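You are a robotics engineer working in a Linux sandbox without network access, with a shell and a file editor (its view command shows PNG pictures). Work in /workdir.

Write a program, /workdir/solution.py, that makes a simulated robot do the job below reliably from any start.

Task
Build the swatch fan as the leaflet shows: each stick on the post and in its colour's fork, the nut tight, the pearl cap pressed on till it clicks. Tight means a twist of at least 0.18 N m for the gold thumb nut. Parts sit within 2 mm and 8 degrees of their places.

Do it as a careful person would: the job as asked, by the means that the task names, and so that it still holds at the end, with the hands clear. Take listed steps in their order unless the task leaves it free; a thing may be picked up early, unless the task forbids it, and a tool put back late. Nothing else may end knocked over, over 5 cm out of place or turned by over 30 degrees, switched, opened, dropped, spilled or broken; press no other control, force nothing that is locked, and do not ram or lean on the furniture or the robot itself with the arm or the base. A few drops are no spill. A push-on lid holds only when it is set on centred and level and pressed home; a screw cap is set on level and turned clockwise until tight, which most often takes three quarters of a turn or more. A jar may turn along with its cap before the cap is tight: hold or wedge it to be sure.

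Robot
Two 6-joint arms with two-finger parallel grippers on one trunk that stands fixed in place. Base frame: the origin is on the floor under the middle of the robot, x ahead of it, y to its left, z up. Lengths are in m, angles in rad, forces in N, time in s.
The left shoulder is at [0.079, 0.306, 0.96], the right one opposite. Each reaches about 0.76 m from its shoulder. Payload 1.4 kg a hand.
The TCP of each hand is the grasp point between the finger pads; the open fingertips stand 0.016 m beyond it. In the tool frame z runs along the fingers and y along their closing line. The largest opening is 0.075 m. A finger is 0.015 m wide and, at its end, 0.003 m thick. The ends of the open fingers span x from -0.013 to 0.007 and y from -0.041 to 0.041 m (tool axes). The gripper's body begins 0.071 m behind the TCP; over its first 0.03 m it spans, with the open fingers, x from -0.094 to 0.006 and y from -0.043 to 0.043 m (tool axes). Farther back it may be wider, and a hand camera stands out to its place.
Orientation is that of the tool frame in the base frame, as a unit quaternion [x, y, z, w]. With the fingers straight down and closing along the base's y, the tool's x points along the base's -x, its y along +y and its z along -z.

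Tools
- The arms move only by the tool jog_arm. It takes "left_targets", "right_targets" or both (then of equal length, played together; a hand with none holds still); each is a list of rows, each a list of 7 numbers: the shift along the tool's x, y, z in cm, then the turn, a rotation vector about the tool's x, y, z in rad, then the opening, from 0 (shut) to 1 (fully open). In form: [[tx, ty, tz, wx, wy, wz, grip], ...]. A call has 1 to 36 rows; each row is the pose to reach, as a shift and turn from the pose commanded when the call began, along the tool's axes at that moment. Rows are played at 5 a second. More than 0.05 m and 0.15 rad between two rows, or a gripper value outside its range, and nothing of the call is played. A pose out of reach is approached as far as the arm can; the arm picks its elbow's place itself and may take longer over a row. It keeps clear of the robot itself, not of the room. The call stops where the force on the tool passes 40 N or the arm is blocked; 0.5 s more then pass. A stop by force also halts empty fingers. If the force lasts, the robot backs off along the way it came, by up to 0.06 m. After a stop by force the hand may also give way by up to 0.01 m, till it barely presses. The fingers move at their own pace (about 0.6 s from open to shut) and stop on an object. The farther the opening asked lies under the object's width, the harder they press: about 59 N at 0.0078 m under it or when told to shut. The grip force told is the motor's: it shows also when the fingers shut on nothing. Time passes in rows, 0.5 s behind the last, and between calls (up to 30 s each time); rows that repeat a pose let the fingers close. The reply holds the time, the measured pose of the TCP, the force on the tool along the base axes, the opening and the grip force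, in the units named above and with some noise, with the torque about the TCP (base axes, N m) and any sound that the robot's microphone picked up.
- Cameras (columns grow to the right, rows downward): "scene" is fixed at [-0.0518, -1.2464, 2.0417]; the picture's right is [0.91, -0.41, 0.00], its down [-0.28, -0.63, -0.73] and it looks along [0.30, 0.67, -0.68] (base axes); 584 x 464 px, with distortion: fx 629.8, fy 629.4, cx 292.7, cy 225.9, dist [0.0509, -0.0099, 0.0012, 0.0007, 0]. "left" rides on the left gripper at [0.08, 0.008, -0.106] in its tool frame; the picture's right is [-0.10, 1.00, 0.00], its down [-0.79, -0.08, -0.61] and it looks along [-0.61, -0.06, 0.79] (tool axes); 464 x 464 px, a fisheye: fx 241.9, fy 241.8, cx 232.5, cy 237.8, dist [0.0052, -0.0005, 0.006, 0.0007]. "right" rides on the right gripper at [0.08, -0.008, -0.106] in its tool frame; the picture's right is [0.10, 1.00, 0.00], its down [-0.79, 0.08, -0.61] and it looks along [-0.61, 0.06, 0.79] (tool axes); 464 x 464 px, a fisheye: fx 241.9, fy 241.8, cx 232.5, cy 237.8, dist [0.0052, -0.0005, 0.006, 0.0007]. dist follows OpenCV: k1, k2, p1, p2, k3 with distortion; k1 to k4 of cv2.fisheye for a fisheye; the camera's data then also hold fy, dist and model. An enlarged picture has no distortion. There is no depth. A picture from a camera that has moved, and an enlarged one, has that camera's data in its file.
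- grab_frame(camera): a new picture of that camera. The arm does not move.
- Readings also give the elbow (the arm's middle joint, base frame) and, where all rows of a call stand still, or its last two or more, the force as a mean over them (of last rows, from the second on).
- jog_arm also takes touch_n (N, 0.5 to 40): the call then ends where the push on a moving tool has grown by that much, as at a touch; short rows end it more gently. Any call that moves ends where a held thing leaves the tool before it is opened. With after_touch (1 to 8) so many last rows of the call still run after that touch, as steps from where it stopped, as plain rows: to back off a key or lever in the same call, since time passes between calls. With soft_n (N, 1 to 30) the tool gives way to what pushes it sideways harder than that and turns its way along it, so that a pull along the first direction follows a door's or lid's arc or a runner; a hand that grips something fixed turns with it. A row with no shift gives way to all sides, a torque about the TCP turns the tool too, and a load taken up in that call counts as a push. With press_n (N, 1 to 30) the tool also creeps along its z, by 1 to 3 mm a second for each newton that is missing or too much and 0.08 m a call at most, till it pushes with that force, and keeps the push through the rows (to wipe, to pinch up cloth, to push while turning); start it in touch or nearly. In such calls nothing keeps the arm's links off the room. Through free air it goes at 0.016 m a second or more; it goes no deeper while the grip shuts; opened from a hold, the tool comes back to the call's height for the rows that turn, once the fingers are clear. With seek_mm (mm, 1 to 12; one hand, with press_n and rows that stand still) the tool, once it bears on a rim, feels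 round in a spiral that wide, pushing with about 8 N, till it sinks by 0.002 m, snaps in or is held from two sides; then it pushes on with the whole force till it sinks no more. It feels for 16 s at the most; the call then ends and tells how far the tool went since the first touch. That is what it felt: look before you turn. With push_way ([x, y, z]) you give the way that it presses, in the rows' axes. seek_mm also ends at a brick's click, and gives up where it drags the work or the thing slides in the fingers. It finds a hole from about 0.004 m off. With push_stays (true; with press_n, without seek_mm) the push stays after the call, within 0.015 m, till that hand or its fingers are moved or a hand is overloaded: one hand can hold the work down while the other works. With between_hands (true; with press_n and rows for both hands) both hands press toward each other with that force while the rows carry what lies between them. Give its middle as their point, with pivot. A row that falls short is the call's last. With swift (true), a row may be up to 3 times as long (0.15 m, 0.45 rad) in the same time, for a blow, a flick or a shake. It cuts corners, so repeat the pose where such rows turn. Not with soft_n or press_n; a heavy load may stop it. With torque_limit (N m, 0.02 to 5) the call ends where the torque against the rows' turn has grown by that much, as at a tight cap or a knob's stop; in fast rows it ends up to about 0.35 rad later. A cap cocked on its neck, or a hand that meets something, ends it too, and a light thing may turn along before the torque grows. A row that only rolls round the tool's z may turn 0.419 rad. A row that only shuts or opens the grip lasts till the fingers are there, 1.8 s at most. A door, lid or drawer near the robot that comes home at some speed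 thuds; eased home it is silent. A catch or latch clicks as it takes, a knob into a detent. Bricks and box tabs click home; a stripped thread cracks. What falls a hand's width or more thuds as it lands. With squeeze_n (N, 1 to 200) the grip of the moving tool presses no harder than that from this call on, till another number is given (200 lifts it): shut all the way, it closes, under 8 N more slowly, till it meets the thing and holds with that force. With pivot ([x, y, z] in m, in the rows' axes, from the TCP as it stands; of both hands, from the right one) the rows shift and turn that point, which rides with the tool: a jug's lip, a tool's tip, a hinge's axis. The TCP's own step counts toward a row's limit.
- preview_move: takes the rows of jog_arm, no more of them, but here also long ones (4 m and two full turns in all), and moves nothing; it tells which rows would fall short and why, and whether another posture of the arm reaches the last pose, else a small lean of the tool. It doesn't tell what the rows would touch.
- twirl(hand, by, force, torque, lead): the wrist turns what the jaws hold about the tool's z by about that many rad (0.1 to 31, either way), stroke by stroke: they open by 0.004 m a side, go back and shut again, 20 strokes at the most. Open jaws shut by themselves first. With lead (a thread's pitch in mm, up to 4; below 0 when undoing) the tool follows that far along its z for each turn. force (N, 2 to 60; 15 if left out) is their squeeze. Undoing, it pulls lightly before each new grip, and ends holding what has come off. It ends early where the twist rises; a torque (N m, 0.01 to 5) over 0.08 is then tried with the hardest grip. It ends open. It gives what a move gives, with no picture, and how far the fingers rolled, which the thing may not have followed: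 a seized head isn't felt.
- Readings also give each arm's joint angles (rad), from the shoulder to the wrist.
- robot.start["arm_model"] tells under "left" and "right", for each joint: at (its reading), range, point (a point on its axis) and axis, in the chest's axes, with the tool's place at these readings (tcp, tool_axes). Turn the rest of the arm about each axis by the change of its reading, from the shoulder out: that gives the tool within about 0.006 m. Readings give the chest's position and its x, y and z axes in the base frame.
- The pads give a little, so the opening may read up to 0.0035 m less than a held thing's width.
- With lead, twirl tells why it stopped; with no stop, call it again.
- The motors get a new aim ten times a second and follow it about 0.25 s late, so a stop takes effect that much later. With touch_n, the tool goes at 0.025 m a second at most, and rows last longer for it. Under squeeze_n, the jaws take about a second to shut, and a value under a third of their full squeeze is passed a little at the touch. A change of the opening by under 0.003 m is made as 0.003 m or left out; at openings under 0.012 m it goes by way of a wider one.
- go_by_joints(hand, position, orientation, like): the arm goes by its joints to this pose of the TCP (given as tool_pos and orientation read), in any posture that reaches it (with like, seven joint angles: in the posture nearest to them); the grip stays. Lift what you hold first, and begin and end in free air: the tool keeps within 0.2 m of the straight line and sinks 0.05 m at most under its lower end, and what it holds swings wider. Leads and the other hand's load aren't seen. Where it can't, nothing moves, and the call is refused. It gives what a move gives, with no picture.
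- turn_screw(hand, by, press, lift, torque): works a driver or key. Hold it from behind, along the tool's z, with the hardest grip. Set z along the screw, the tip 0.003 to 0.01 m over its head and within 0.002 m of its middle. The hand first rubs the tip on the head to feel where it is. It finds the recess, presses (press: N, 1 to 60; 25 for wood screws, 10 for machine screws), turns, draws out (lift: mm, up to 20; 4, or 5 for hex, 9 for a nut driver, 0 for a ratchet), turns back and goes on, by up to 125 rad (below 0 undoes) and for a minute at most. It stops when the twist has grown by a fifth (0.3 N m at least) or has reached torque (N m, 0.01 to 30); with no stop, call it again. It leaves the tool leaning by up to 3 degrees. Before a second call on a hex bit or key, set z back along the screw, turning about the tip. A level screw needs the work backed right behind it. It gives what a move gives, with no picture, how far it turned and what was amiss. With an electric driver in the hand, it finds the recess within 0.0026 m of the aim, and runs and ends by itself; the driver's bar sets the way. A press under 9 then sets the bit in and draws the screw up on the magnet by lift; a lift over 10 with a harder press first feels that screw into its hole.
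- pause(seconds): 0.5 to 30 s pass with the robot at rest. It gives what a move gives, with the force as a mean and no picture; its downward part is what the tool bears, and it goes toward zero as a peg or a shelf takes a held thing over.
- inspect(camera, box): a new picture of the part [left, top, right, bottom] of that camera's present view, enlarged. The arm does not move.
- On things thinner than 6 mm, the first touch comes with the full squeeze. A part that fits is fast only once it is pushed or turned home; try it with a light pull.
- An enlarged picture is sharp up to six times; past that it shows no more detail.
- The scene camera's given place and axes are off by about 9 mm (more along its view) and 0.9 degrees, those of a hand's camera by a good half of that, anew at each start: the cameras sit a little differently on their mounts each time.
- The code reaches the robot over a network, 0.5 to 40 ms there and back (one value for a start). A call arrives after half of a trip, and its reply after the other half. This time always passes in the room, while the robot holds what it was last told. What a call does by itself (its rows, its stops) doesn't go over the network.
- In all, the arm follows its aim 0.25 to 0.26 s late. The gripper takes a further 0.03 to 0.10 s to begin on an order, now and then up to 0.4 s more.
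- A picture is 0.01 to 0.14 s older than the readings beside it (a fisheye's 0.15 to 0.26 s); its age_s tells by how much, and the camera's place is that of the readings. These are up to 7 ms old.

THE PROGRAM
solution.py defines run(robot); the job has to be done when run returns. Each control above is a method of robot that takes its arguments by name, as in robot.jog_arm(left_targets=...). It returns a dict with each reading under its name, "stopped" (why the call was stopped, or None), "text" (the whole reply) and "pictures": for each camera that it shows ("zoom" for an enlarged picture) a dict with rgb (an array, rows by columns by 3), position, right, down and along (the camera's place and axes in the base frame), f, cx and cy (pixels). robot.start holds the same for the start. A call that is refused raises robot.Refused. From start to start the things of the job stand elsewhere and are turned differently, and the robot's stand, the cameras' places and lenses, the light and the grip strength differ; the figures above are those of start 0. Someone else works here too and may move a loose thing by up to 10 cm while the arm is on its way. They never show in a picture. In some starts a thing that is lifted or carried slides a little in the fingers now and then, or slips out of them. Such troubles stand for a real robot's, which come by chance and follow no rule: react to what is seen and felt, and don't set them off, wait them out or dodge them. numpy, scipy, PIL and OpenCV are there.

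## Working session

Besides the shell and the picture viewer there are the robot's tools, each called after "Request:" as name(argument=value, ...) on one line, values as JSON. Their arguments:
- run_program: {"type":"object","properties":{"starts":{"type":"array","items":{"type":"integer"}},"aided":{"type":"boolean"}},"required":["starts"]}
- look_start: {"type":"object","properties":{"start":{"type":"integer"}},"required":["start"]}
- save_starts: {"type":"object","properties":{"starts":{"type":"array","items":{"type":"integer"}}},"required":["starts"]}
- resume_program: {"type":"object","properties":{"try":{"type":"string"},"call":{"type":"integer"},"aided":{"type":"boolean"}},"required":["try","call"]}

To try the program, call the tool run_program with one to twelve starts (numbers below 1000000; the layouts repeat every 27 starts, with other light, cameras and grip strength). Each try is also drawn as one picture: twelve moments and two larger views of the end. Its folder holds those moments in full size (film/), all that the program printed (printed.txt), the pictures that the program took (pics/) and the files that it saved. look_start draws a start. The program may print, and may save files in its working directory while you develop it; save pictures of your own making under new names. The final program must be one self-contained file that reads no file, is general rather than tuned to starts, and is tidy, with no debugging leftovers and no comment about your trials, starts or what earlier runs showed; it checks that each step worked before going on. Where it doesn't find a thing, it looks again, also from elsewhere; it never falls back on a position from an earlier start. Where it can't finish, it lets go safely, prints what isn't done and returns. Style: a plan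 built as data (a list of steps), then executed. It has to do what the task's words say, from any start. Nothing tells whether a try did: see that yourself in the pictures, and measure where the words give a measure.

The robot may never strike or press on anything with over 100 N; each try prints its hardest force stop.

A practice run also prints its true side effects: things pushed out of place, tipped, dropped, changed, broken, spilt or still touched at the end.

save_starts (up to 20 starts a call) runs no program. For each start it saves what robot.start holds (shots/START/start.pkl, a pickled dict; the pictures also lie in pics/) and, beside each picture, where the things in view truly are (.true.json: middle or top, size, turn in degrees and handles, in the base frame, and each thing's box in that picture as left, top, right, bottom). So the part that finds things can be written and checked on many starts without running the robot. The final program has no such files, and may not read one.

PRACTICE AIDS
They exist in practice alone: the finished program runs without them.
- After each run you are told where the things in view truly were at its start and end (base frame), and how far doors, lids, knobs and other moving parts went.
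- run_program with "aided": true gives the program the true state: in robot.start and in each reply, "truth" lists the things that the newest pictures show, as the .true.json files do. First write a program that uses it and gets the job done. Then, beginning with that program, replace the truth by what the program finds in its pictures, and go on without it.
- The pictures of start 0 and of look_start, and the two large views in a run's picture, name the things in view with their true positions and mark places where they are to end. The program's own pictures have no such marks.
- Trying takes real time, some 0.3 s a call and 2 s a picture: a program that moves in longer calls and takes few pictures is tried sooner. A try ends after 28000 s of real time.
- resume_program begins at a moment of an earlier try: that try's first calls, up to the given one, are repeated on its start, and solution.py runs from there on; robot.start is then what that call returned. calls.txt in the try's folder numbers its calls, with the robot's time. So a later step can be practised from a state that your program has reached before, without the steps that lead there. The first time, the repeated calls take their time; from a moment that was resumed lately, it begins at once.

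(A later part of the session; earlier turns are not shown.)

```bash
cd /workdir; cat src/30_vision.py src/40_models.py
```

```text
# ---------------------------------------------------------------- pictures

GREY = 160.0
Fit = namedtuple("Fit", "pose information support count")


def given_pose(picture):
    axes = np.array([picture["right"], picture["down"], picture["along"]]).T
    return twist(untwist(frame(axes, picture["position"])))


def sample(image, pixels):
    flat = pixels.reshape(-1, 2).astype(np.float32)
    padded = np.vstack([flat, np.zeros((1024 - len(flat) % 1024, 2), np.float32)]).reshape(-1, 1024, 2)
    values = cv2.remap(image, padded, None, cv2.INTER_LINEAR, borderMode=cv2.BORDER_REPLICATE)
    return values.reshape(-1, *image.shape[2:])[:len(flat)].reshape(pixels.shape[:-1] + image.shape[2:])


def blur(image, sigma):
    return cv2.GaussianBlur(image, (0, 0), sigma)


class Lens:
    def __init__(self, picture):
        self.focal = np.array([picture["f"], picture.get("fy", picture["f"])], float)
        self.centre = np.array([picture["cx"], picture["cy"]], float)
        self.size = np.array(picture["rgb"].shape[1::-1]) - 1.0
        self.fisheye = picture.get("model") == "fisheye"
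        self.bend = np.r_[picture["dist"][::-1], 1] if self.fisheye else None

    def project(self, points):
        """Pixels of points in the camera's frame."""
        if self.fisheye:
            radius = norm(points[..., :2]) + 1e-12
            angle = np.arctan2(radius, points[..., 2])
            scale = angle * np.polyval(self.bend, angle ** 2) / radius
        else:
            scale = 1 / np.maximum(points[..., 2], 1e-4)
        return points[..., :2] * scale[..., None] * self.focal + self.centre

    def shows(self, points):
        pixels = self.project(points)
        return ((pixels > 3) & (pixels < self.size - 3)).all(-1) & (points[..., 2] > 0.5 * norm(points))


class View:
    """A picture from a hand's camera, balanced so that the table is a plain grey."""

    def __init__(self, picture, arm):
        self.arm, self.lens, self.width = arm, Lens(picture), arm.width
        self.raw = picture["rgb"].astype(np.float32)
        plain = given_pose(picture)
        if self.lens.fisheye:
            self.joints = arm.chain.inverse(plain @ inv(arm.given_mount))[0]
            self.aside = np.eye(4)
        else:
            ahead = frame((arm.chain.forward(arm.joints)[0] @ arm.given_mount)[:3, :3], plain[:3, 3])
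            self.joints = arm.chain.inverse(ahead @ inv(arm.given_mount))[0]
            self.aside = inv(ahead) @ plain
        self.calibrated = None

    def update(self):
        if self.calibrated is not self.arm.errors:
            self.calibrated = self.arm.errors
            self.tool_pose = self.arm.tool_at(self.joints)

    @property
    def tool(self):
        self.update()
        return self.tool_pose

    @property
    def camera(self):
        return self.tool @ self.arm.camera_on_tool() @ self.aside

    @property
    def eye(self):
        return self.camera[:3, 3]

    @property
    def image(self):
        return self.raw * self.arm.gain.astype(np.float32)

    def pixels(self, points):
        return self.lens.project(carry(inv(self.camera), points))

    def sees(self, points):
        """Which points are in the picture and not behind the gripper."""
        to_tool = inv(self.tool)
        local, eye = carry(to_tool, points), carry(to_tool, self.eye)
        part = (eye[0] - 7 * MM) / np.maximum(eye[0] - local[..., 0], 1e-6)
        y, z = np.moveaxis((eye + (local - eye) * part[..., None])[..., 1:], -1, 0)
        outer = self.width / 2 + np.interp(z, np.array([-50, -12, 15]) * MM, np.array([27, 9, 4.5]) * MM)
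        hidden = (z < -58 * MM) & (np.abs(y) < outer + 10 * MM)
        for side in (-1, 1):
            inner = side * eye[1] + (self.width / 2 - side * eye[1]) * (1 - 4.7 * (TIP - z))
            inner = np.minimum(inner, self.width / 2) - 1.2 * MM
            hidden |= (z < TIP + 1.5 * MM) & (side * y > inner) & (side * y < outer)
        return self.lens.shows(carry(inv(self.camera), points)) & ~(hidden & (part < 1))

    def at_height(self, point, height):
        """The point at that height on the line of sight through the given one."""
        return point + (self.eye - point) * (height - point[2]) / (self.eye - point)[2]

    def plan_view(self, area, height):
        """The picture laid onto a level plane, and where it shows that plane."""
        points = area.points(height)
        return sample(blur(self.image, 0.5), self.pixels(points)), self.sees(points)

    def balance(self):
        """Sets this camera's gain from the bare table in the picture."""
        points = grid(np.arange(0.33, 0.6, 0.005), self.eye[1] + span(0.25, 0.005), [TABLE])
        colours = sample(blur(self.raw, 1.5), self.pixels(points[self.sees(points)])) + 1
        tint = colours / colours.mean(1, keepdims=True)
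        plain = colours[norm(tint - np.median(tint, 0)) < np.percentile(norm(tint - np.median(tint, 0)), 50)]
        bright = plain.mean(1)
        self.arm.gain = GREY / plain[(bright >= np.percentile(bright, 50)) & (bright <= np.percentile(bright, 85))].mean(0)


class Area:
    """A rectangle of the table, cut into square cells."""

    def __init__(self, xs, ys, cell):
        self.xs, self.ys, self.cell = np.arange(*xs, cell), np.arange(*ys, cell), cell

    def points(self, height):
        return grid(self.xs, self.ys, [height]).reshape(len(self.xs), len(self.ys), 3)

    def kernel_points(self, radius):
        steps = span(radius, self.cell)
        return np.meshgrid(steps, steps, indexing="ij")

    def peaks(self, score, count, apart):
        """The best places of a score map, with their cells."""
        score, found = score.copy(), []
        for _ in range(count):
            i, j = np.unravel_index(score.argmax(), score.shape)
            found.append((np.array([self.xs[i], self.ys[j]]), (i, j)))
            score[np.hypot(self.xs[:, None] - self.xs[i], self.ys - self.ys[j]) < apart] = -np.inf
        return found


def correlate(image, kernel):
    return cv2.filter2D(image.astype(np.float32), -1, kernel.astype(np.float32), borderType=cv2.BORDER_CONSTANT)


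# A model is a function of the eye's place in the thing's own frame.  It gives
# the edges to be seen from there, a row for each sample: its point, the way out
# of the thing, the way along the edge, the colour inside less the colour outside
# (zero: unknown), and a weight.

def edges(points, outward, along, contrast, weight=1.0):
    points = np.asarray(points, float)
    parts = [np.broadcast_to(np.asarray(part, float), points.shape) for part in (outward, along, contrast)]
    return np.hstack([points, *parts, np.broadcast_to(np.reshape(weight, (-1, 1)), (len(points), 1))])


def circle(middle, radius, count, contrast, weight=1.0):
    angles = (np.arange(count) + 0.5) * 2 * np.pi / count
    return edges(middle + radius * heading(angles), heading(angles), heading(angles + np.pi / 2), contrast, weight)


def straight(start, end, count, outward, contrast, weight=1.0):
    """A straight edge; its ends are given in mm."""
    points = np.linspace(start, end, count) * MM
    return edges(points, outward, unit(np.subtract(end, start)), contrast, weight)


def placed(pose, model_edges):
    moved = model_edges.copy()
    moved[:, :3] = carry(pose, model_edges[:, :3])
    moved[:, 3:9] = (model_edges[:, 3:9].reshape(-1, 3) @ pose[:3, :3].T).reshape(-1, 6)
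    return moved


def behind(points, eye, pose, xs, half_width):
    """Which points a flat rectangle, lying in the pose's xy plane, hides from the eye."""
    local, eye = carry(inv(pose), points), carry(inv(pose), eye)
    under = local[:, 2] * np.sign(eye[2]) < -0.6 * MM
    hit = eye + (local - eye) * (eye[2] / np.where(under, eye[2] - local[:, 2], 1))[:, None]
    return under & (hit[:, 0] > xs[0]) & (hit[:, 0] < xs[1]) & (np.abs(hit[:, 1]) < half_width)


def visible_edges(view, model, pose, masked=True):
    found = model(carry(inv(pose), view.eye))
    return found[view.sees(carry(pose, found[:, :3]))] if masked else found


def search(view, model, pose, offsets, depth, masked=True, most=90):
    """The pose, of those offset from the given one, whose edges have most of their contrast, and that share."""
    found = visible_edges(view, model, pose, masked)
    if len(found) < 8:
        return pose, 0.0
    found = found[np.linspace(0, len(found) - 1, min(most, len(found))).astype(int)]
    size = depth * view.lens.focal[0] / norm(view.eye - pose[:3, 3])
    image = blur(view.image, max(0.4 * size, 0.5))
    poses = pose @ twist(offsets)
    seen = inv(view.camera) @ poses
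    inside, outside = (sample(image, view.lens.project(carry(seen, found[:, :3] + side * depth * found[:, 3:6])))
                       for side in (-1, 1))
    contrast, step = found[:, 9:12], inside - outside
    along = (step * unit(contrast)).sum(-1)
    stray = norm(step - along[..., None] * unit(contrast))
    share = np.clip((along - 0.5 * stray) / (0.5 * norm(contrast) + 1e-6), -0.3, 1)
    share = np.where(norm(contrast) > 0, share, np.minimum(norm(step) / 30, 1))
    scores = share @ found[:, 12] / found[:, 12].sum()
    return poses[scores.argmax()], scores.max()


def trace(image, lens, seen, found, reach):
    """For each edge sample: the edge's pixel in the picture, its normal, and how clear it is."""
    points = carry(seen, found[:, :3])
    pixels = lens.project(points)
    outward, along = (lens.project(points + 1e-4 * found[:, i:i + 3] @ seen[:3, :3].T) - pixels for i in (3, 6))
    along = unit(along)
    normal = along[:, ::-1] * [1, -1]
    normal *= np.where((normal * outward).sum(1) < 0, -1, 1)[:, None]
    steps = span(reach + 2, 0.5)
    lines = pixels[:, None] + steps[:, None] * normal[:, None]
    profile = sum(sample(image, lines + side * along[:, None]) for side in (-0.8, 0, 0.8)) / 3
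    slope = -2 * ndimage.gaussian_filter1d(profile, 1.2, axis=1, order=1, mode="nearest")
    contrast = found[:, 9:12]
    slope = np.where(norm(contrast)[:, None] > 0, (slope * unit(contrast)[:, None]).sum(-1), norm(slope))
    peak = (slope[:, 1:-1] >= slope[:, :-2]) & (slope[:, 1:-1] > slope[:, 2:])
    merit = np.where(peak, np.minimum(slope[:, 1:-1], 40), 0) * np.exp(-(steps[1:-1] / reach) ** 2 / 2)
    rows, best = np.arange(len(found)), merit.argmax(1) + 1
    before, top, after = (slope[rows, best + i] for i in (-1, 0, 1))
    distance = steps[best] + np.clip(0.25 * (before - after) / np.minimum(before - 2 * top + after, -1e-6), -0.5, 0.5)
    clear = np.clip((top - 2.5) / 12, 0, 1) * (merit.max(1) > 0)
    return pixels + distance[:, None] * normal, normal, clear


def refine(views, model, pose, spread, reach=3 * MM, expected=None, masked=True):
    """Fits a model to the edges in the views.  spread tells how far it may be from the expected pose."""
    expected = pose if expected is None else expected
    prior = np.diag(1 / np.asarray(spread) ** 2)
    images, cameras = [view.image for view in views], [inv(view.camera) for view in views]
    information, support, count = np.zeros((6, 6)), 0.0, 0
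    for shrink in (1.0, 0.7, 0.45, 0.3, 0.2, 0.2):
        traces = []
        for view, image, to_camera in zip(views, images, cameras):
            found = visible_edges(view, model, pose, masked)
            scale = view.lens.focal[0] / norm(view.eye - pose[:3, 3])
            pixels = max(shrink * reach * scale, 1.3, 0.4 * MM * scale)
            if len(found) > 3:
                traces.append((view.lens, to_camera, found, pixels, max(0.35, 0.15 * MM * scale),
                               *trace(image, view.lens, to_camera @ pose, found, pixels)))
        if not traces:
            return Fit(pose, np.zeros((6, 6)), 0.0, 0)
        for _ in range(3):
            information, slope, good, total, count = np.zeros((6, 6)), np.zeros(6), 0.0, 0.0, 0
            nudged = pose @ twist(np.vstack([np.zeros(6), 1e-6 * np.eye(6)]))
            for lens, to_camera, found, pixels, noise, target, normal, clear in traces:
                off = ((lens.project(carry(to_camera @ nudged, found[:, :3])) - target) * normal).sum(-1)
                rate, off = (off[1:] - off[0]).T * 1e6, off[0]
                weight = clear * found[:, 12] / (1 + (off / (0.45 * pixels)) ** 2) ** 2 / (2 * noise) ** 2
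                information += rate.T @ (rate * weight[:, None])
                slope += rate.T @ (weight * off)
                near = (clear > 0.1) & (np.abs(off) < 2.2 * noise)
                good, total, count = good + found[near, 12].sum(), total + found[:, 12].sum(), count + near.sum()
            step = np.linalg.solve(information + prior, slope + prior @ untwist(inv(expected) @ pose))
            pose, support = pose @ twist(-step), good / total
    return Fit(pose, information, support, count)


def spread(xy, z, tilt, yaw):
    """Allowed errors of a pose, from mm and degrees."""
    return np.r_[np.array([xy, xy, z]) * MM, np.array([tilt, tilt, yaw]) * DEG]


def nudges(xy, z=(0,), yaw=(0,)):
    """Offsets for a search, from mm and degrees."""
    return grid(xy, xy, z, [0], [0], yaw) * np.repeat([MM, DEG], 3)


# ---------------------------------------------------------------- the kit

NAMES = ["red", "orange", "yellow", "green", "teal", "blue", "purple", "pink", "white", "black"]
COLOURS = np.array([[175, 30, 45], [222, 108, 40], [212, 182, 35], [55, 147, 65], [40, 142, 135],
                    [45, 82, 175], [105, 46, 150], [213, 112, 153], [212, 212, 212], [30, 30, 33]], float)
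WHITE = np.full(3, 205.0)
PLATE = np.array([92.0, 92.0, 102.0])
BRIGHTER = np.array([50.0, 55.0, 65.0])

STAND_RADIUS = 102 * MM
PLATE_TOP = 10 * MM
COLLAR_TOP = 22 * MM
SLEEVE_TOP, SLEEVE_RADIUS = 44 * MM, 5.4 * MM
PIN_TOP, PIN_RADIUS = 76 * MM, 2.5 * MM
THREAD_TOP = 57 * MM
CAP_SEAT = 67 * MM
PRONG = 5 * MM
FORKS = (189 - 22 * np.arange(10)) * DEG
STICK_THICK = 2 * MM
STICK_WIDE = 11 * MM
STICK_ENDS = (-10 * MM, 124 * MM)
STICK_MIDDLE = np.array([57, 0, 0]) * MM
STICK_BEARS = np.array([(0, 0, 0), (91, 0, 0)]) * MM
ON_RAILS = TABLE + 22 * MM
BOARD_TOP = TABLE + 8 * MM


def seat(number):
    """A stick's place on the stand.  Its frame is on its top, amid the ring, with x toward the nail."""
    return turn("z", FORKS[number], (0, 0, COLLAR_TOP + STICK_THICK * (number + 1)))


def finger_model(width):
    """The outline of both fingers' ends, in the tool's frame."""
    dark, pad, parts = np.full(3, -70.0), width / 2 / MM, []
    for side in (-1, 1):
        parts.append(straight((7, side * (pad + 3.1), 14), (7, side * (pad + 6.2), -6), 14, (0, side, 0), dark))
        parts.append(straight((7, side * (pad + 1.3), 15.9), (7, side * (pad + 2.2), 15.9), 4, (0, 0, 1), dark, 2))
    return lambda eye: np.vstack(parts)


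def stick_edges(number, eye):
    ring = circle((0, 0, 0), 10 * MM, 32, BRIGHTER)
    parts = [ring[ring[:, 3] < 0.7], circle((0, 0, 0), 6 * MM, 20, -BRIGHTER)]
    parts[1][:, 3:6] *= -1
    parts[1][:, 9:12] *= -1
    plain = NAMES[number] == "white"
    for side in (-1, 1):
        end = 92 if plain else 27
        parts.append(straight((12, side * 5.5, 0), (end, side * 5.5, 0), (end - 7) // 3, (0, side, 0), BRIGHTER))
    outline = np.vstack(parts)
    sight = unit(eye - outline[:, :3])
    wall = (sight * outline[:, 3:6]).sum(1)
    outline[wall > 0, 2] -= STICK_THICK * 0.6
    outline[:, 12] *= np.where(wall > 0.25, 0.3, 1)
    if plain:
        return outline
    paint = COLOURS[number] - WHITE
    stripe = [straight((33, side * 4.5, 0), (91, side * 4.5, 0), 16, (0, side, 0), paint, 0.6) for side in (-1, 1)]
    stripe += [straight((x, -2.5, 0), (x, 2.5, 0), 5, (way, 0, 0), paint) for x, way in ((29.8, -1), (93, 1))]
    return np.vstack([outline, *stripe])


def behind_stick(points, eye, pose):
    return behind(points, eye, pose, STICK_ENDS, 7.5 * MM) | behind(points, eye, pose, (-11 * MM, 11 * MM), 11 * MM)


def behind_post(points, eye):
    """Which points, given on the stand, its post hides from the eye."""
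    way = eye - points
    nearest = -(points * way)[:, :2].sum(1) / (way[:, :2] ** 2).sum(1)
    hidden = np.zeros(len(points), bool)
    for radius, top in ((SLEEVE_RADIUS, SLEEVE_TOP), (PIN_RADIUS, PIN_TOP)):
        part = np.clip(nearest, 0, np.maximum((top - points[:, 2]) / way[:, 2], 0))
        hidden |= (points[:, 2] < top) & (norm((points + part[:, None] * way)[:, :2]) < radius + 0.5 * MM)
    return hidden


def past_post(model, on_stand):
    """The model of a thing with this pose on the stand, less what the post hides."""
    def seen(eye):
        found = model(eye)
        return found[~behind_post(carry(on_stand, found[:, :3]), carry(on_stand, eye))]

    return seen


def stick_blobs(number):
    """A stick as a coarse search sees it: a bar with a ring."""
    ring = circle((0, 0, 0), 10.5 * MM, 16, BRIGHTER)
    parts = [ring[ring[:, 3] < 0.7], circle((0, 0, 0), 5.5 * MM, 8, -BRIGHTER)]
    paint = BRIGHTER if NAMES[number] == "white" else COLOURS[number] - 0.7 * GREY
    for side in (-1, 1):
        parts.append(straight((13, side * 5.5, 0), (26, side * 5.5, 0), 3, (0, side, 0), BRIGHTER))
        parts.append(straight((36, side * 5, 0), (88, side * 5, 0), 8, (0, side, 0), paint))
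    if NAMES[number] != "white":
        parts.append(straight((30, -2, 0), (30, 2, 0), 4, (-1, 0, 0), COLOURS[number] - WHITE))
    return lambda eye: np.vstack(parts)


def plate_edges():
    """The dots and the lettering."""
    top, ink = PLATE_TOP / MM, WHITE - PLATE
    parts = [circle(72 * MM * heading(angle) + (0, 0, PLATE_TOP), 5 * MM, 14, colour - PLATE)
             for angle, colour in zip(FORKS, COLOURS)]
    for x, way in ((-38.8, -1), (-36.9, 1), (-32.2, -1), (-27.2, 1), (-23.7, -1), (17.6, 1), (21.5, -1)):
        parts.append(straight((x, -61, top), (x, -63, top), 3, (way, 0, 0), ink))
    for x in (-34.5, -6, 19, 28, 35.5):
        for y, way in ((-57.7, 1), (-66.3, -1)):
            parts.append(straight((x - 1, y, top), (x + 1, y, top), 2, (0, way, 0), ink))
    return np.vstack(parts)


def stand_model(laid, held=None, coarse=False):
    """The stand with so many sticks on it; held is the pose, on the stand, of a stick that hides some of it."""
    rim = circle((0, 0, PLATE_TOP - 1.5 * MM), STAND_RADIUS + 0.2 * MM, 100, PLATE - GREY, 0.6)
    bare = np.vstack([plate_edges()[:140] if coarse else plate_edges(), rim])
    covers = [seat(number) for number in range(laid)] + ([] if held is None else [held])

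    def model(eye):
        parts = [bare]
        for number in range(laid):
            part = placed(seat(number), stick_blobs(number)(eye) if coarse
                          else stick_edges(number, carry(inv(seat(number)), eye)))
            part[:, 12] *= 0.5 if coarse else 0.05
            parts.append(part[norm(part[:, :2]) > 28 * MM])
        found = np.vstack(parts)
        hidden = ((eye - found[:, :3])[:, :2] * found[:, 3:5]).sum(1) > 20 * MM
        hidden &= norm(found[:, :2]) > STAND_RADIUS - MM
        hidden |= behind_post(found[:, :3], eye)
        for pose in covers:
            hidden |= behind_stick(found[:, :3], eye, pose)
        for number in range(10):
            for drop in (-2 * MM, 5 * MM, 11 * MM):
                hidden |= (found[:, 2] < COLLAR_TOP) & behind(
                    found[:, :3], eye, raised(seat(number), -drop), (85 * MM, 98 * MM), 11 * MM)
        return found[~hidden]

    return model


def likeness(image, colour):
    """How much each pixel has this colour, whatever the shade that it lies in."""
    seen, wanted = np.log(image + 12), np.log(np.asarray(colour) + 12)
    tint, wanted_tint = seen - seen.mean(-1, keepdims=True), wanted - wanted.mean()
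    light = seen.mean(-1) - wanted.mean()
    strength = norm(wanted_tint)
    if strength < 0.15:
        lit = (light + 0.9) / 0.2 if wanted.mean() > 5 else (0.65 - light) / 0.3
        return np.clip(lit, 0, 1) * np.exp(-(norm(tint) / 0.25) ** 2)
    along = tint @ wanted_tint / strength ** 2
    across = norm(tint - along[..., None] * wanted_tint)
    return np.clip((along - 0.45) / 0.25, 0, 1) * np.exp(-(across / (0.08 + 0.17 * strength)) ** 2 - light ** 2)


def pale_lines(image, cells):
    """How much each pixel belongs to something white that is narrower than so many cells."""
    light = np.log(image.min(-1) + 12).astype(np.float32)
    proud = cv2.morphologyEx(light, cv2.MORPH_TOPHAT, cv2.getStructuringElement(cv2.MORPH_ELLIPSE, (cells, cells)))
    return np.clip((proud - 0.05) / 0.15, 0, 1) * likeness(image, WHITE)


WORK_X, WORK_Y = (0.26, 0.76), (-0.62, 0.62)


def stand_guesses(view):
    """Places in the picture that hold a dark disc of the stand's size."""
    area = Area(WORK_X, WORK_Y, 5 * MM)
    image, shown = view.plan_view(area, TABLE + PLATE_TOP)
    light = np.log(image.mean(-1) / GREY + 0.02)
    dark = np.exp(-((light + 0.55) / 0.35) ** 2) * np.exp(-(image.std(-1) / image.mean(-1).clip(1) / 0.15) ** 2)
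    radius = np.hypot(*area.kernel_points(0.13))
    disc, around = radius < 0.095, (radius > 0.108) & (radius < 0.13)
    score = sum(sign * correlate(dark * shown, part) / np.maximum(correlate(shown, part), 0.6 * part.sum())
                for sign, part in ((1, disc), (-1, around)))
    return [place for place, cell in area.peaks(score, 3, 0.08) if score[cell] > 0.12]


def stick_guesses(view, number, count=5):
    """Poses in the picture that look like this stick, best first, with their scores."""
    area = Area(WORK_X, (max(view.eye[1] - 0.33, WORK_Y[0]), min(view.eye[1] + 0.33, WORK_Y[1])), 2.5 * MM)
    image, shown = view.plan_view(area, ON_RAILS - 5 * MM)
    white = pale_lines(image, 9) * shown
    paint = white if NAMES[number] == "white" else likeness(image, COLOURS[number]) * shown
    xs, ys = area.kernel_points(0.075)
    angles, scores = np.arange(0, 360, 6) * DEG, []
    for angle in angles:
        along = xs * np.cos(angle) + ys * np.sin(angle) + STICK_MIDDLE[0]
        across = np.abs(ys * np.cos(angle) - xs * np.sin(angle))
        ring = np.hypot(along, across)
        stripe, flank = ((along > 0.033) & (along < 0.12) & (across >= a) & (across < b)
                         for a, b in ((0, 0.004), (0.01, 0.016)))
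        neck = ((ring > 0.0065) & (ring < 0.0095)) | ((along > 0.007) & (along < 0.027) & (across < 0.004))
        beside = (ring < 0.004) | ((along > -0.016) & (along < 0.027) & (ring > 0.013) & (across < 0.016)
                                   & ((across > 0.009) | (along < 0)))
        painted = correlate(paint, stripe / stripe.sum() - flank / flank.sum())
        ringed = correlate(white, neck / neck.sum() - beside / beside.sum())
        scores.append(np.maximum(painted, 0) * (0.25 + np.clip(ringed, -0.2, 0.75)))
    scores = np.array(scores)
    return [(turn("z", angles[scores[:, i, j].argmax()], (*place, ON_RAILS - 5 * MM)) @ shift(*-STICK_MIDDLE),
             scores[:, i, j].max()) for place, (i, j) in area.peaks(scores.max(0), count, 0.025)]


def fit_stand(view, pose, laid, reach, held=None, slack=(1.5, 0.3)):
    """The stand, sought up to so many mm from a pose; slack is the doubt in height (mm) and level (degrees)."""
    def model(coarse):
        return stand_model(laid, None if held is None else inv(pose) @ held, coarse)

    pose = levelled(pose, TABLE)
    if reach > 3:
        heights = span(2 * slack[0], 6) if slack[0] > 3 else [0]
        for offsets, depth in ((nudges(span(reach, max(2, reach / 6)), heights, span(0.7 * reach, 2)), 3 * MM),
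                               (nudges(span(3, 1), span(3, 3), span(2, 1)), 2 * MM),
                               (nudges(span(1, 1), [0], np.add.outer(span(44, 22), span(1, 1)).ravel()), 2 * MM)):
            pose = search(view, model(True), pose, offsets, depth, most=200)[0]
    return refine([view], model(False), pose, spread(10, *slack, 6), 2.5 * MM, levelled(pose, TABLE))


def find_stand(view, laid, slack, near=(), held=None):
    """The stand anywhere in the picture, or None; near holds likely places."""
    for place in [*near, *stand_guesses(view)]:
        offsets = nudges(span(12, 4), span(slack[0], 12), np.arange(0, 360, 4))
        pose = search(view, stand_model(laid, coarse=True), shift(*place, TABLE), offsets, 3 * MM)[0]
        fit = fit_stand(view, pose, laid, 10, held, slack)
        if is_stand(fit, laid):
            return fit
    return None


def is_stand(fit, laid):
    return fit.support > 0.74 - 0.008 * laid and fit.count > 55


def fit_stick(view, number, pose, reach, slack=(2, 1), stand=None):
    """A stick, sought up to so many mm from a pose; slack is the doubt in height (mm) and level (degrees)."""
    expected = pose
    if reach > 2:
        heights = span(1.5 * slack[0], 5)
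        middle = shift(*STICK_MIDDLE)
        for offsets, depth in ((nudges(span(reach, 2), heights, span(min(reach, 12), 2)), 2.2 * MM),
                               (nudges(span(2, 1), span(slack[0] / 2, 2.5), span(2, 1)), 1.5 * MM)):
            pose = search(view, stick_blobs(number), pose, untwist(middle @ twist(offsets) @ inv(middle)), depth)[0]
        expected = raised(pose, expected[2, 3] - pose[2, 3])
    model = partial(stick_edges, number)
    if stand is not None:
        model = past_post(model, inv(stand) @ pose)
    return refine([view], model, pose, spread(10, *slack, 8), 1.8 * MM, expected)


def has_colour(view, number, pose):
    points = carry(pose, grid(np.r_[np.arange(35, 92, 4), 103, 108, 113], [-1.5, 1.5], [0]) * MM)
    stripe = sample(view.image, view.pixels(points[view.sees(points)]))
    return len(stripe) >= 6 and np.percentile(likeness(stripe, COLOURS[number]), 80) > 0.3


def is_stick(fit, least=40):
    return fit.support > 0.66 and fit.count > least


def find_stick(views, number):
    """This stick anywhere in the pictures: the view and the fit, or None."""
    guesses = [(score, view, pose) for view in views for pose, score in stick_guesses(view, number) if score > 0.1]
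    found = []
    for score, view, pose in sorted(guesses, key=lambda guess: -guess[0]):
        fit = fit_stick(view, number, pose, 10, (12, 3))
        if is_stick(fit) and has_colour(view, number, fit.pose) and (NAMES[number] != "white" or fit.support > 0.84):
            found.append((view, fit))
            if fit.support > 0.84 and fit.count > 70:
                return view, fit
    return max(found, key=lambda pair: pair[1].support * pair[1].count ** 0.3, default=None)


def table_front(views):
    """The x of the table's front edge."""
    area = Area((0.15, 0.42), (-0.2, 0.2), 3 * MM)
    steps, seen = 0, 0
    for view in views:
        image, shown = view.plan_view(area, TABLE)
        shown = ndimage.binary_erosion(shown, iterations=3, border_value=1)
        steps = steps + shown * ndimage.gaussian_filter1d(np.log(image[..., 0] + 12), 2, axis=0, order=1)
        seen = seen + shown
    return area.xs[np.median(steps / np.maximum(seen, 1), axis=1).argmax()]


def clutter(views, stand, front, laid):
    """The points of the table, but for the stand, on which something lies."""
    area = Area((front + 0.02, 0.8), (-0.45, 0.45), 3 * MM)
    points = area.points(TABLE + 4 * MM)
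    seen, bare = np.zeros(points.shape[:2]), np.zeros(points.shape[:2])
    for view in views:
        image, shown = view.plan_view(area, TABLE + 4 * MM)
        wide = 0.13 if laid else 0.112
        for height, radius in ((0, 0.116), (0.025, wide), (0.047, wide), (0.065, 0.015), (0.08, 0.015)):
            crossing = points + (view.eye - points) * height / (view.eye[2] - TABLE)
            shown &= norm(crossing[..., :2] - stand[:2, 3]) > radius
        light = blur(np.log(image + 12), 0.8)
        tinted = norm(light - light.mean(-1, keepdims=True)) > 0.13
        rough = np.abs(light.mean(-1) - blur(light.mean(-1), 3)) > 0.085
        shown = ndimage.binary_erosion(shown, iterations=2)
        seen += shown
        bare += shown & ~ndimage.binary_dilation(tinted | rough)
    covered = ndimage.binary_opening(bare < 0.25 * seen, np.ones((4, 4)))
    return points[ndimage.binary_erosion(covered)][:, :2]
```

```bash
cd /workdir; cat src/50_parts.py; sed -n 1,215p src/60_job.py
```

```text
# ---------------------------------------------------------------- cover, nut and cap

class Part:
    """A turned part.  Its frame is in its middle, with z along its axis; the figures are given in mm.

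    profile and faces hold radii and heights, bite is how far past the middle the fingertips are to go.
    """

    def __init__(self, name, colour, profile, faces, bore, bite):
        self.name, self.colour, self.bite = name, colour, bite * MM
        self.radius, self.height = np.max(profile, 0) * MM
        middle = np.array([0, self.height / 2])
        self.profile, self.faces, self.bore = np.array(profile) * MM - middle, np.array(faces) * MM - middle, bore * MM
        self.hull = np.vstack([circle((0, 0, z), radius, 60, 0)[:, :3] for radius, z in self.profile])

    def fills(self, width):
        """Whether fingers that are so far apart hold this part."""
        return -4 * MM < width - 2 * self.radius < 1.5 * MM

    def model(self, eye):
        """The outline, and the rim and hole of the flat face that is in view."""
        sight = unit(eye)
        across = unit(np.cross(sight, (0.01, 0.002, 1)))
        flat = self.hull @ np.array([across, np.cross(sight, across)]).T / (1 - self.hull @ sight / norm(eye))[:, None]
        loop = cv2.convexHull((flat / MM).astype(np.float32), returnPoints=False)[:, 0]
        loop = np.r_[loop, loop[0]]
        walked = np.r_[0, np.cumsum(norm(np.diff(flat[loop], axis=0)))]
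        points = np.stack([np.interp(np.linspace(0, walked[-1], 48, endpoint=False), walked, values)
                           for values in self.hull[loop].T], -1)
        along = unit(np.roll(points, -1, 0) - np.roll(points, 1, 0))
        parts = [edges(points, unit(np.cross(along, sight)), along, 0)]
        for radius, z in self.faces:
            if np.sign(z) * unit(eye - (0, 0, z))[2] > 0.2:
                rim = circle((0, 0, z), radius, 40, 0, 0.7)
                parts += [rim[rim[:, 3:6] @ sight > 0.2], circle((0, 0, z), self.bore, 14, 0, 1.5)]
        return np.vstack(parts)


COVER = Part("hub cover", (140, 115, 108), [(15.6, 0), (16, 0.4), (16, 7.6), (15.6, 8)], [(15.6, 8), (15.6, 0)], 3, 2.5)
NUT = Part("thumb nut", (125, 95, 32), [(8, 0), (13, 4.3), (13.3, 5.7), (13.3, 11.6), (12.6, 13)],
           [(12.4, 13), (8, 0)], 2.85, 3.5)
CAP = Part("pearl cap", WHITE, [(7.9, 0), (8.5, 0.6), (8.5, 12), (6.4, 16), (1, 18)], [(7.7, 0)], 2.85, 6)


def pointing(axis, place):
    """A pose with its z along the axis."""
    lean = np.arccos(np.clip(axis[2], -1, 1))
    return frame(rot(lean * heading(np.arctan2(axis[1], axis[0]) + np.pi / 2)), place)


AXES = [rot(tilt * DEG * heading(angle))[:, 2] for tilt in range(0, 181, 18)
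        for angle in np.linspace(0, 2 * np.pi, max(1, int(19 * np.sin(tilt * DEG))), endpoint=False)]


def quality(view, part, fit):
    """The share of a fitted part's edges that the picture shows crisply.  Shading does not count."""
    found = visible_edges(view, part.model, fit.pose)
    if len(found) < 12:
        return 0.0
    points = carry(fit.pose, found[:, :3])
    pixels = view.pixels(points)
    normal = unit(view.pixels(points + 1e-4 * found[:, 6:9] @ fit.pose[:3, :3].T) - pixels)[:, ::-1] * [1, -1]
    step = max(0.25 * MM * view.lens.focal[0] / norm(view.eye - fit.pose[:3, 3]), 1)
    light = blur(np.log(view.image + 12), 0.6 * step)
    lines = sample(light, pixels[:, None] + step * np.arange(-4, 5)[:, None] * normal[:, None])
    crisp = norm(1.5 * (lines[:, 2:5] - lines[:, 4:7]) - 0.5 * (lines[:, :3] - lines[:, 6:])).max(1)
    return fit.support * np.average(np.clip((crisp - 0.02) / 0.06, 0, 1), weights=found[:, 12])


def merit(view, part, fit):
    """What speaks for a fit: the edges that are there less those that are not."""
    return (quality(view, part, fit) - 0.5) * visible_edges(view, part.model, fit.pose)[:, 12].sum()


def locate(view, part, pose, reach):
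    """The part, lying as in the pose, within so many mm of it: how much speaks for it, and where."""
    offsets = nudges(span(reach, 1))
    offsets[:, :3] = offsets[:, :3] @ pose[:3, :3]
    pose, share = search(view, part.model, pose, offsets, 0.8 * MM)
    return (share - 0.55) * visible_edges(view, part.model, pose)[:, 12].sum(), pose


def find_part(views, part, places, reach):
    """The part near a place given for each view, however it lies: a fit for each view."""
    tries = [[locate(view, part, pointing(axis, place), reach) for view, place in zip(views, places)]
             for axis in AXES if part is not COVER or axis[2] > 0]
    tries.sort(key=lambda found: -sum(score for score, _ in found))
    upward = [found for found in tries[6:] if found[0][1][2, 2] > 0.9]
    results = [[refine([view], part.model, pose, spread(8, 8, 15, 1), 1.5 * MM) for view, (_, pose) in zip(views, found)]
               for found in tries[:6] + upward[:2]]
    return max(results, key=lambda fits: sum(merit(view, part, fit) for view, fit in zip(views, fits))
               - 30 * norm(fits[0].pose[:3, 2] - fits[-1].pose[:3, 2]))


def fit_part(view, part, pose, reach, slack=(1.5, 2)):
    """The part, sought up to so many mm from a pose; slack is the doubt in height (mm) and level (degrees)."""
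    pose = locate(view, part, pose, reach)[1]
    return refine([view], part.model, pose, spread(8, *slack, 1), 1.5 * MM)


def is_part(view, part, fit, least=0.55):
    points = carry(fit.pose, 0.6 * part.hull[::7])
    colours = sample(blur(view.image, 2), view.pixels(points))
    return quality(view, part, fit) > least and (part is COVER or np.mean(likeness(colours, part.colour)) > 0.25)


def sighted_from(views, fits):
    """The pose on which fits in several views agree; each tells little of the depth."""
    weights = [np.eye(3) - 0.95 * np.outer(*[unit(view.eye - fit.pose[:3, 3])] * 2) for view, fit in zip(views, fits)]
    place = np.linalg.solve(sum(weights), sum(weight @ fit.pose[:3, 3] for weight, fit in zip(weights, fits)))
    return pointing(unit(sum(fit.pose[:3, 2] for fit in fits)), place)


def round_spots(view, part, area, count):
    """Places in the picture with a round outline of the part's size and about its colour, best first."""
    points = area.points(TABLE + 6 * MM + part.height / 2)
    shown = view.sees(points)
    middles = view.pixels(points[shown])
    radii = (1.04 * part.radius * view.lens.focal[0] / norm(points[shown] - view.eye))[:, None, None]
    light = blur(np.log(view.image + 12), 0.8)
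    slopes = [cv2.Sobel(light, -1, *order, scale=1 / 8) for order in ((1, 0), (0, 1))]
    ways = heading(np.arange(20) * np.pi / 10)[:, :2]
    rim = 0
    for way in ways:
        across, along = (norm(slopes[0] * x + slopes[1] * y) for x, y in (way, (way[1], -way[0])))
        edge = np.clip((across - along) / 0.05, -0.5, 1).astype(np.float32)
        rim = rim + sample(edge, middles[:, None] + radii * np.outer([0.92, 1.0, 1.1], way)).max(1) / len(ways)
    inner = sample(blur(view.image, 1.0), middles[:, None] + 0.55 * radii * ways[::2])
    score = np.zeros(shown.shape)
    score[shown] = rim * (0.4 + 0.6 * likeness(inner, part.colour).mean(1))
    return [(np.r_[place, points[0, 0, 2]], score[cell]) for place, cell in area.peaks(score, count, 18 * MM)]


def footing(views, part, pose, yaws):
    """For each yaw of the hand, from 0 to 1: how uneven or high it is where the fingers would come down."""
    low = carry(pose, part.hull)[:, 2].min()
    spots = grid(span(10, 1) * MM, np.multiply.outer([-1, 1], part.radius + np.arange(2, 11) * MM).ravel(), [0])
    points = carry(turn("z", yaws, (*pose[:2, 3], low + 3 * MM)), spots)
    costs, seen = 0, 0
    for view in views:
        scale = MM * view.lens.focal[0] / norm(view.eye - pose[:3, 3])
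        light = np.log(view.image + 12)
        fine = blur(light, 0.35 * scale)
        slope = np.hypot(*(norm(cv2.Sobel(fine - blur(light, 1.2 * scale), -1, *order)) for order in ((1, 0), (0, 1))))
        cost = cv2.dilate(np.clip(slope * scale / 8 / 0.06 - 0.5, 0, 1).astype(np.float32), np.ones((7, 7)))
        if low < TABLE + 4 * MM:
            cost = np.maximum(cost, np.clip(fine[..., 0] - fine[..., 2] - 0.2, 0, 0.2) / 0.2)
        own = np.zeros(cost.shape, np.float32)
        cv2.fillConvexPoly(own, cv2.convexHull(view.pixels(carry(pose, 1.12 * part.hull)).astype(np.int32)), 1)
        shown = view.sees(points) & (sample(own, view.pixels(points)) < 0.5)
        costs, seen = costs + shown * sample(cost, view.pixels(points)), seen + shown
    return costs.sum(1) / np.maximum(seen.sum(1), 1)


# ---------------------------------------------------------------- the job

PITCHES = np.arange(12, 37, 4) * DEG
TILTS = np.arange(-30, 46, 5) * DEG
UPRIGHT = 7 * DEG
TIGHT = 0.24
Load = namedtuple("Load", "arm place opening")


def stick_grip(pitch):
    """The tool's pose on a stick, in the stick's frame."""
    height = TIP * np.cos(pitch) + 7 * MM * np.sin(pitch) - 5.2 * MM
    return downward(np.stack([61 * MM - height * np.tan(pitch), 0 * height, height], -1), 0 * pitch, pitch)


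def part_grip(part, pose, yaw, pitch):
    """The tool's pose on a turned part, the fingertips just clear of what it lies on."""
    grips = downward((0, 0, 0), yaw, pitch)
    aside = np.where(np.abs(pitch) > DEG, 2 * MM, 0)
    clear = pose[2, 3] - carry(pose, part.hull)[:, 2].min() - 1.5 * MM
    bite = np.minimum(part.bite, (clear - 5 * MM * np.abs(np.sin(pitch))) / np.cos(pitch))
    middle = np.stack([aside, 0 * aside, TIP - bite], -1)
    grips[..., :3, 3] = pose[:3, 3] - np.einsum("...ij,...j->...i", grips[..., :3, :3], middle)
    return grips


def watching(arm, target, yaw, pitch, distance):
    """The tool pose from which the camera has the target in clear view, ahead of the fingers."""
    pose = downward(target, yaw, pitch)
    sight = arm.mount[:3, 3] + np.multiply.outer(distance, [-0.2, 0, 0.98])
    return pose @ frame(np.eye(3), -sight)


def resting(view, fit):
    """A stick's pose from afar.  Depth is uncertain there, so a level one is taken to lie on its rails."""
    middle = carry(fit.pose, STICK_MIDDLE)
    if abs(middle[2] - ON_RAILS + 4 * MM) > 10 * MM or tilt_of(fit.pose) > 5 * DEG:
        return fit.pose
    return turn("z", yaw_of(fit.pose), view.at_height(middle, ON_RAILS)) @ shift(*-STICK_MIDDLE)


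class Job:
    def __init__(self, robot):
        self.robot = robot
        self.arms = [Arm(robot, "left"), Arm(robot, "right")]
        self.calibration = Calibration(self.arms)
        self.stand = None
        self.stand_key = 0
        self.laid = 0
        self.sticks = {}
        self.parts = {}
        self.surveys = []
        self.front = None
        self.obstacles = None
        self.load = None
        self.again = False

    def use(self, arm):
        """Gets the other arm out of this one's way."""
        for other in self.arms:
            if other is not arm:
                other.park()
        return arm

    # ------------------------------------------------------------ looking

    def survey(self, arm, number=0):
        """A picture from high over the table; each number looks from elsewhere."""
        x, y, yaw, pitch = ((0.42, 0.24, -8, 20), (0.42, 0.1, -30, 20), (0.36, 0.36, 10, 12),
                            (0.47, 0.25, 0, 32), (0.33, 0.12, -20, 5))[number]
        if abs(y) < 0.2:
            self.use(arm)
        arm.travel(downward((x, y * arm.sign, TABLE + 0.205), yaw * DEG * arm.sign, pitch * DEG),
                   FULL_OPENING if arm.opening else None)
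        return arm.look()

    def learn_hands(self):
        """Finds out where each camera sits on its hand, from the fingertips."""
        for arm in self.arms:
            best = None
            for yaw, pitch in ((20, 0), (-25, -5), (50, 5), (0, 15)):
                arm.travel(downward((0.3, 0.38 * arm.sign, TABLE + 0.19), yaw * DEG * arm.sign, pitch * DEG),
                           FULL_OPENING)
                view = arm.look(carry(arm.pose, (7 * MM, 0, 6 * MM)), 0.125)
                model = finger_model(view.width)
                pose = search(view, model, view.tool, nudges(span(14, 1.4), span(14, 1.4)), 1.2 * MM, False)[0]
                fit = refine([view], model, pose, spread(5, 5, 0.5, 0.5), 2 * MM, view.tool, False)
                note('fingers', arm.side, fit.support, untwist(inv(view.tool) @ fit.pose) * [1e3, 1e3, 1e3, 57, 57, 57])
                if best is None or fit.support > best[1].support:
                    best = view, fit
                if fit.support > 0.93:
                    break
            view, fit = best
            if fit.support < 0.7:
                raise Trouble(f"the {arm.side} camera does not show the fingertips")
            arm.mount = inv(fit.pose) @ view.camera @ inv(view.aside)
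            doubt = inv(fit.information + np.diag(spread(5, 5, 0.5, 0.5) ** -2)) + np.diag(spread(0.3, 0.3, 0, 0) ** 2)
            arm.mount_weight = np.linalg.cholesky(inv(doubt)).T
            self.surveys.append(self.survey(arm))
            self.surveys[-1].balance()

    def seek_stand(self, slack, views=()):
        """Looks for the stand all over the table."""
        def pictures():
            yield from views
            for number in (1, 0, 3, 4, 2):
                for arm in self.arms:
                    yield self.survey(arm, number)

        for view in pictures():
            fit = find_stand(view, self.laid, slack, [] if self.stand is None else [self.stand[:2, 3]])
            if fit:
                self.saw_stand(view, fit)
                return
        raise Trouble("the stand is nowhere to be seen")

    def saw_stand(self, view, fit, steady=False):
        """Takes in a sighting of the stand; unless it is known to be steady, it may have moved."""
        key = ("stand", self.stand_key)
        if not steady:
            self.stand_key += 1
            key = ("stand", self.stand_key)
        self.calibration.add(view, fit, key, TABLE)
        self.stand = fit.pose

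    def look_at_stand(self, arm):
        """Finds the stand afresh."""
        middle = self.stand[:3, 3]
        tries = grid(span(60, 20), [0, 10, 20, 30, 40], [0.23, 0.27, 0.31])
        poses = watching(arm, middle, arm.chain.bearing(middle) + tries[:, 0] * DEG, tries[:, 1] * DEG, tries[:, 2])
        fine = (arm.room(poses) > 0.05) & (poses[:, 2, 3] > TRAVEL)
        if fine.any():
            self.use(arm).travel(poses[fine][(gap(arm.pose, poses[fine]) ** 2 @ [30, 30, 100, 1, 1, 1]).argmin()])
        view = arm.look()
        self.seek_stand((4, 1), [view])

    def calibrate(self):
        """Shows each arm the stand from several postures."""
        self.seek_stand((15, 3), self.surveys)
        for arm in self.arms:
            self.use(arm)
            middle = np.r_[self.stand[:2, 3], TABLE]
            tries = grid(span(100, 20), [-10, 0, 10, 20, 30, 40], [0.24, 0.28, 0.33])
            poses = watching(arm, middle, arm.chain.bearing(middle) + tries[:, 0] * DEG, tries[:, 1] * DEG, tries[:, 2])
            joints, room = arm.solve(poses)
            backs = carry(poses, [(-0.1, 0, -0.08)])[:, 0]
            fine = np.flatnonzero((room > 0.15) & (poses[:, 2, 3] > TRAVEL + 25 * MM) & (backs[:, 0] < middle[0] + 0.07))
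            if not len(fine):
                raise Trouble(f"the {arm.side} arm cannot get a view of the stand")
            chosen = [fine[norm(joints[fine] - arm.joints).argmin()]]
            while len(chosen) < 7:
                chosen.append(fine[norm((joints[fine, None] - joints[chosen]) * [2, 2, 2, 2, 2, 1]).min(1).argmax()])
            done = 0
            for index in chosen[:1] + sorted(chosen[1:]):
                arm.travel(poses[index])
                view = arm.look()
                self.surveys.append(view)
                expected = self.calibration.places[("stand", self.stand_key)]
                fit = fit_stand(view, expected, 0, 12, slack=(8, 2)) if done > 1 else None
                if not fit or not is_stand(fit, 0):
                    fit = find_stand(view, 0, (15, 3))
                if fit:
                    off = untwist(inv(expected) @ fit.pose)
                    note('cal', arm.side, round(fit.support, 2), fit.count, off * [1e3, 1e3, 1e3, 57, 57, 57])
                    self.saw_stand(view, fit, norm(off[:2]) < (12 if done > 1 else 45) * MM and abs(off[5]) < 9 * DEG)
                    self.calibration.solve()
                    done += 1
            if done < 3:
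                raise Trouble(f"the {arm.side} camera does not show the stand")
        self.stand = self.calibration.places[("stand", self.stand_key)]
        note('errors', [np.degrees(a.errors[:6]).round(1) for a in self.arms], [a.errors[6:10] for a in self.arms], self.stand[:3, 3])

    def find_sticks(self):
        """Notes where the sticks lie, and what else is in the stand's way."""
        for number in range(10):
            found = find_stick(self.surveys[:2], number)
            if found:
                self.sticks[number] = resting(*found)
        self.front = table_front(self.surveys)
        self.obstacles = clutter(self.surveys, self.stand, self.front, 0)
        note('front', self.front)
        note('sticks', {k: (carry(p, [.057, 0, 0]).round(4).tolist(), round(yaw_of(p) / DEG)) for k, p in self.sticks.items()})

    def seek_stick(self, number, views=()):
        """Looks for a stick all over the table."""
        def pictures():
            yield from views
            last = self.sticks.get(number)
            for survey in range(5):
                for arm in self.arms if last is None or last[1, 3] > 0 else self.arms[::-1]:
                    yield self.survey(self.use(arm), survey)

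        for view in pictures():
            found = find_stick([view], number)
            if found:
                self.sticks[number] = resting(*found)
                return
        raise Trouble(f"the {NAMES[number]} stick is nowhere to be seen")

    # ------------------------------------------------------------ the stand

    def free_place(self, arms):
        """The place, near to these arms, to which the stand can slide without touching anything."""
        now = self.stand[:2, 3]
        places = grid(np.arange(max(self.front + STAND_RADIUS + 5 * MM, 0.385), 0.6, 0.006), span(0.18, 0.006))
        things = np.vstack([self.obstacles, [[9, 9]]])
        clear = cKDTree(things).query(now + np.linspace(0.2, 1, 9)[:, None, None] * (places - now))[0]
        cost = np.max([norm(places - arm.chain.points[0, :2]) for arm in arms], 0) + 0.1 * norm(places - now)
        cost += 3 * np.maximum(STAND_RADIUS + 28 * MM - clear[-1], 0)
        cost += 10 * np.maximum(STAND_RADIUS + 12 * MM - clear.min(0), 0)
        return places[cost.argmin()]

    def stick_options(self, number):
```

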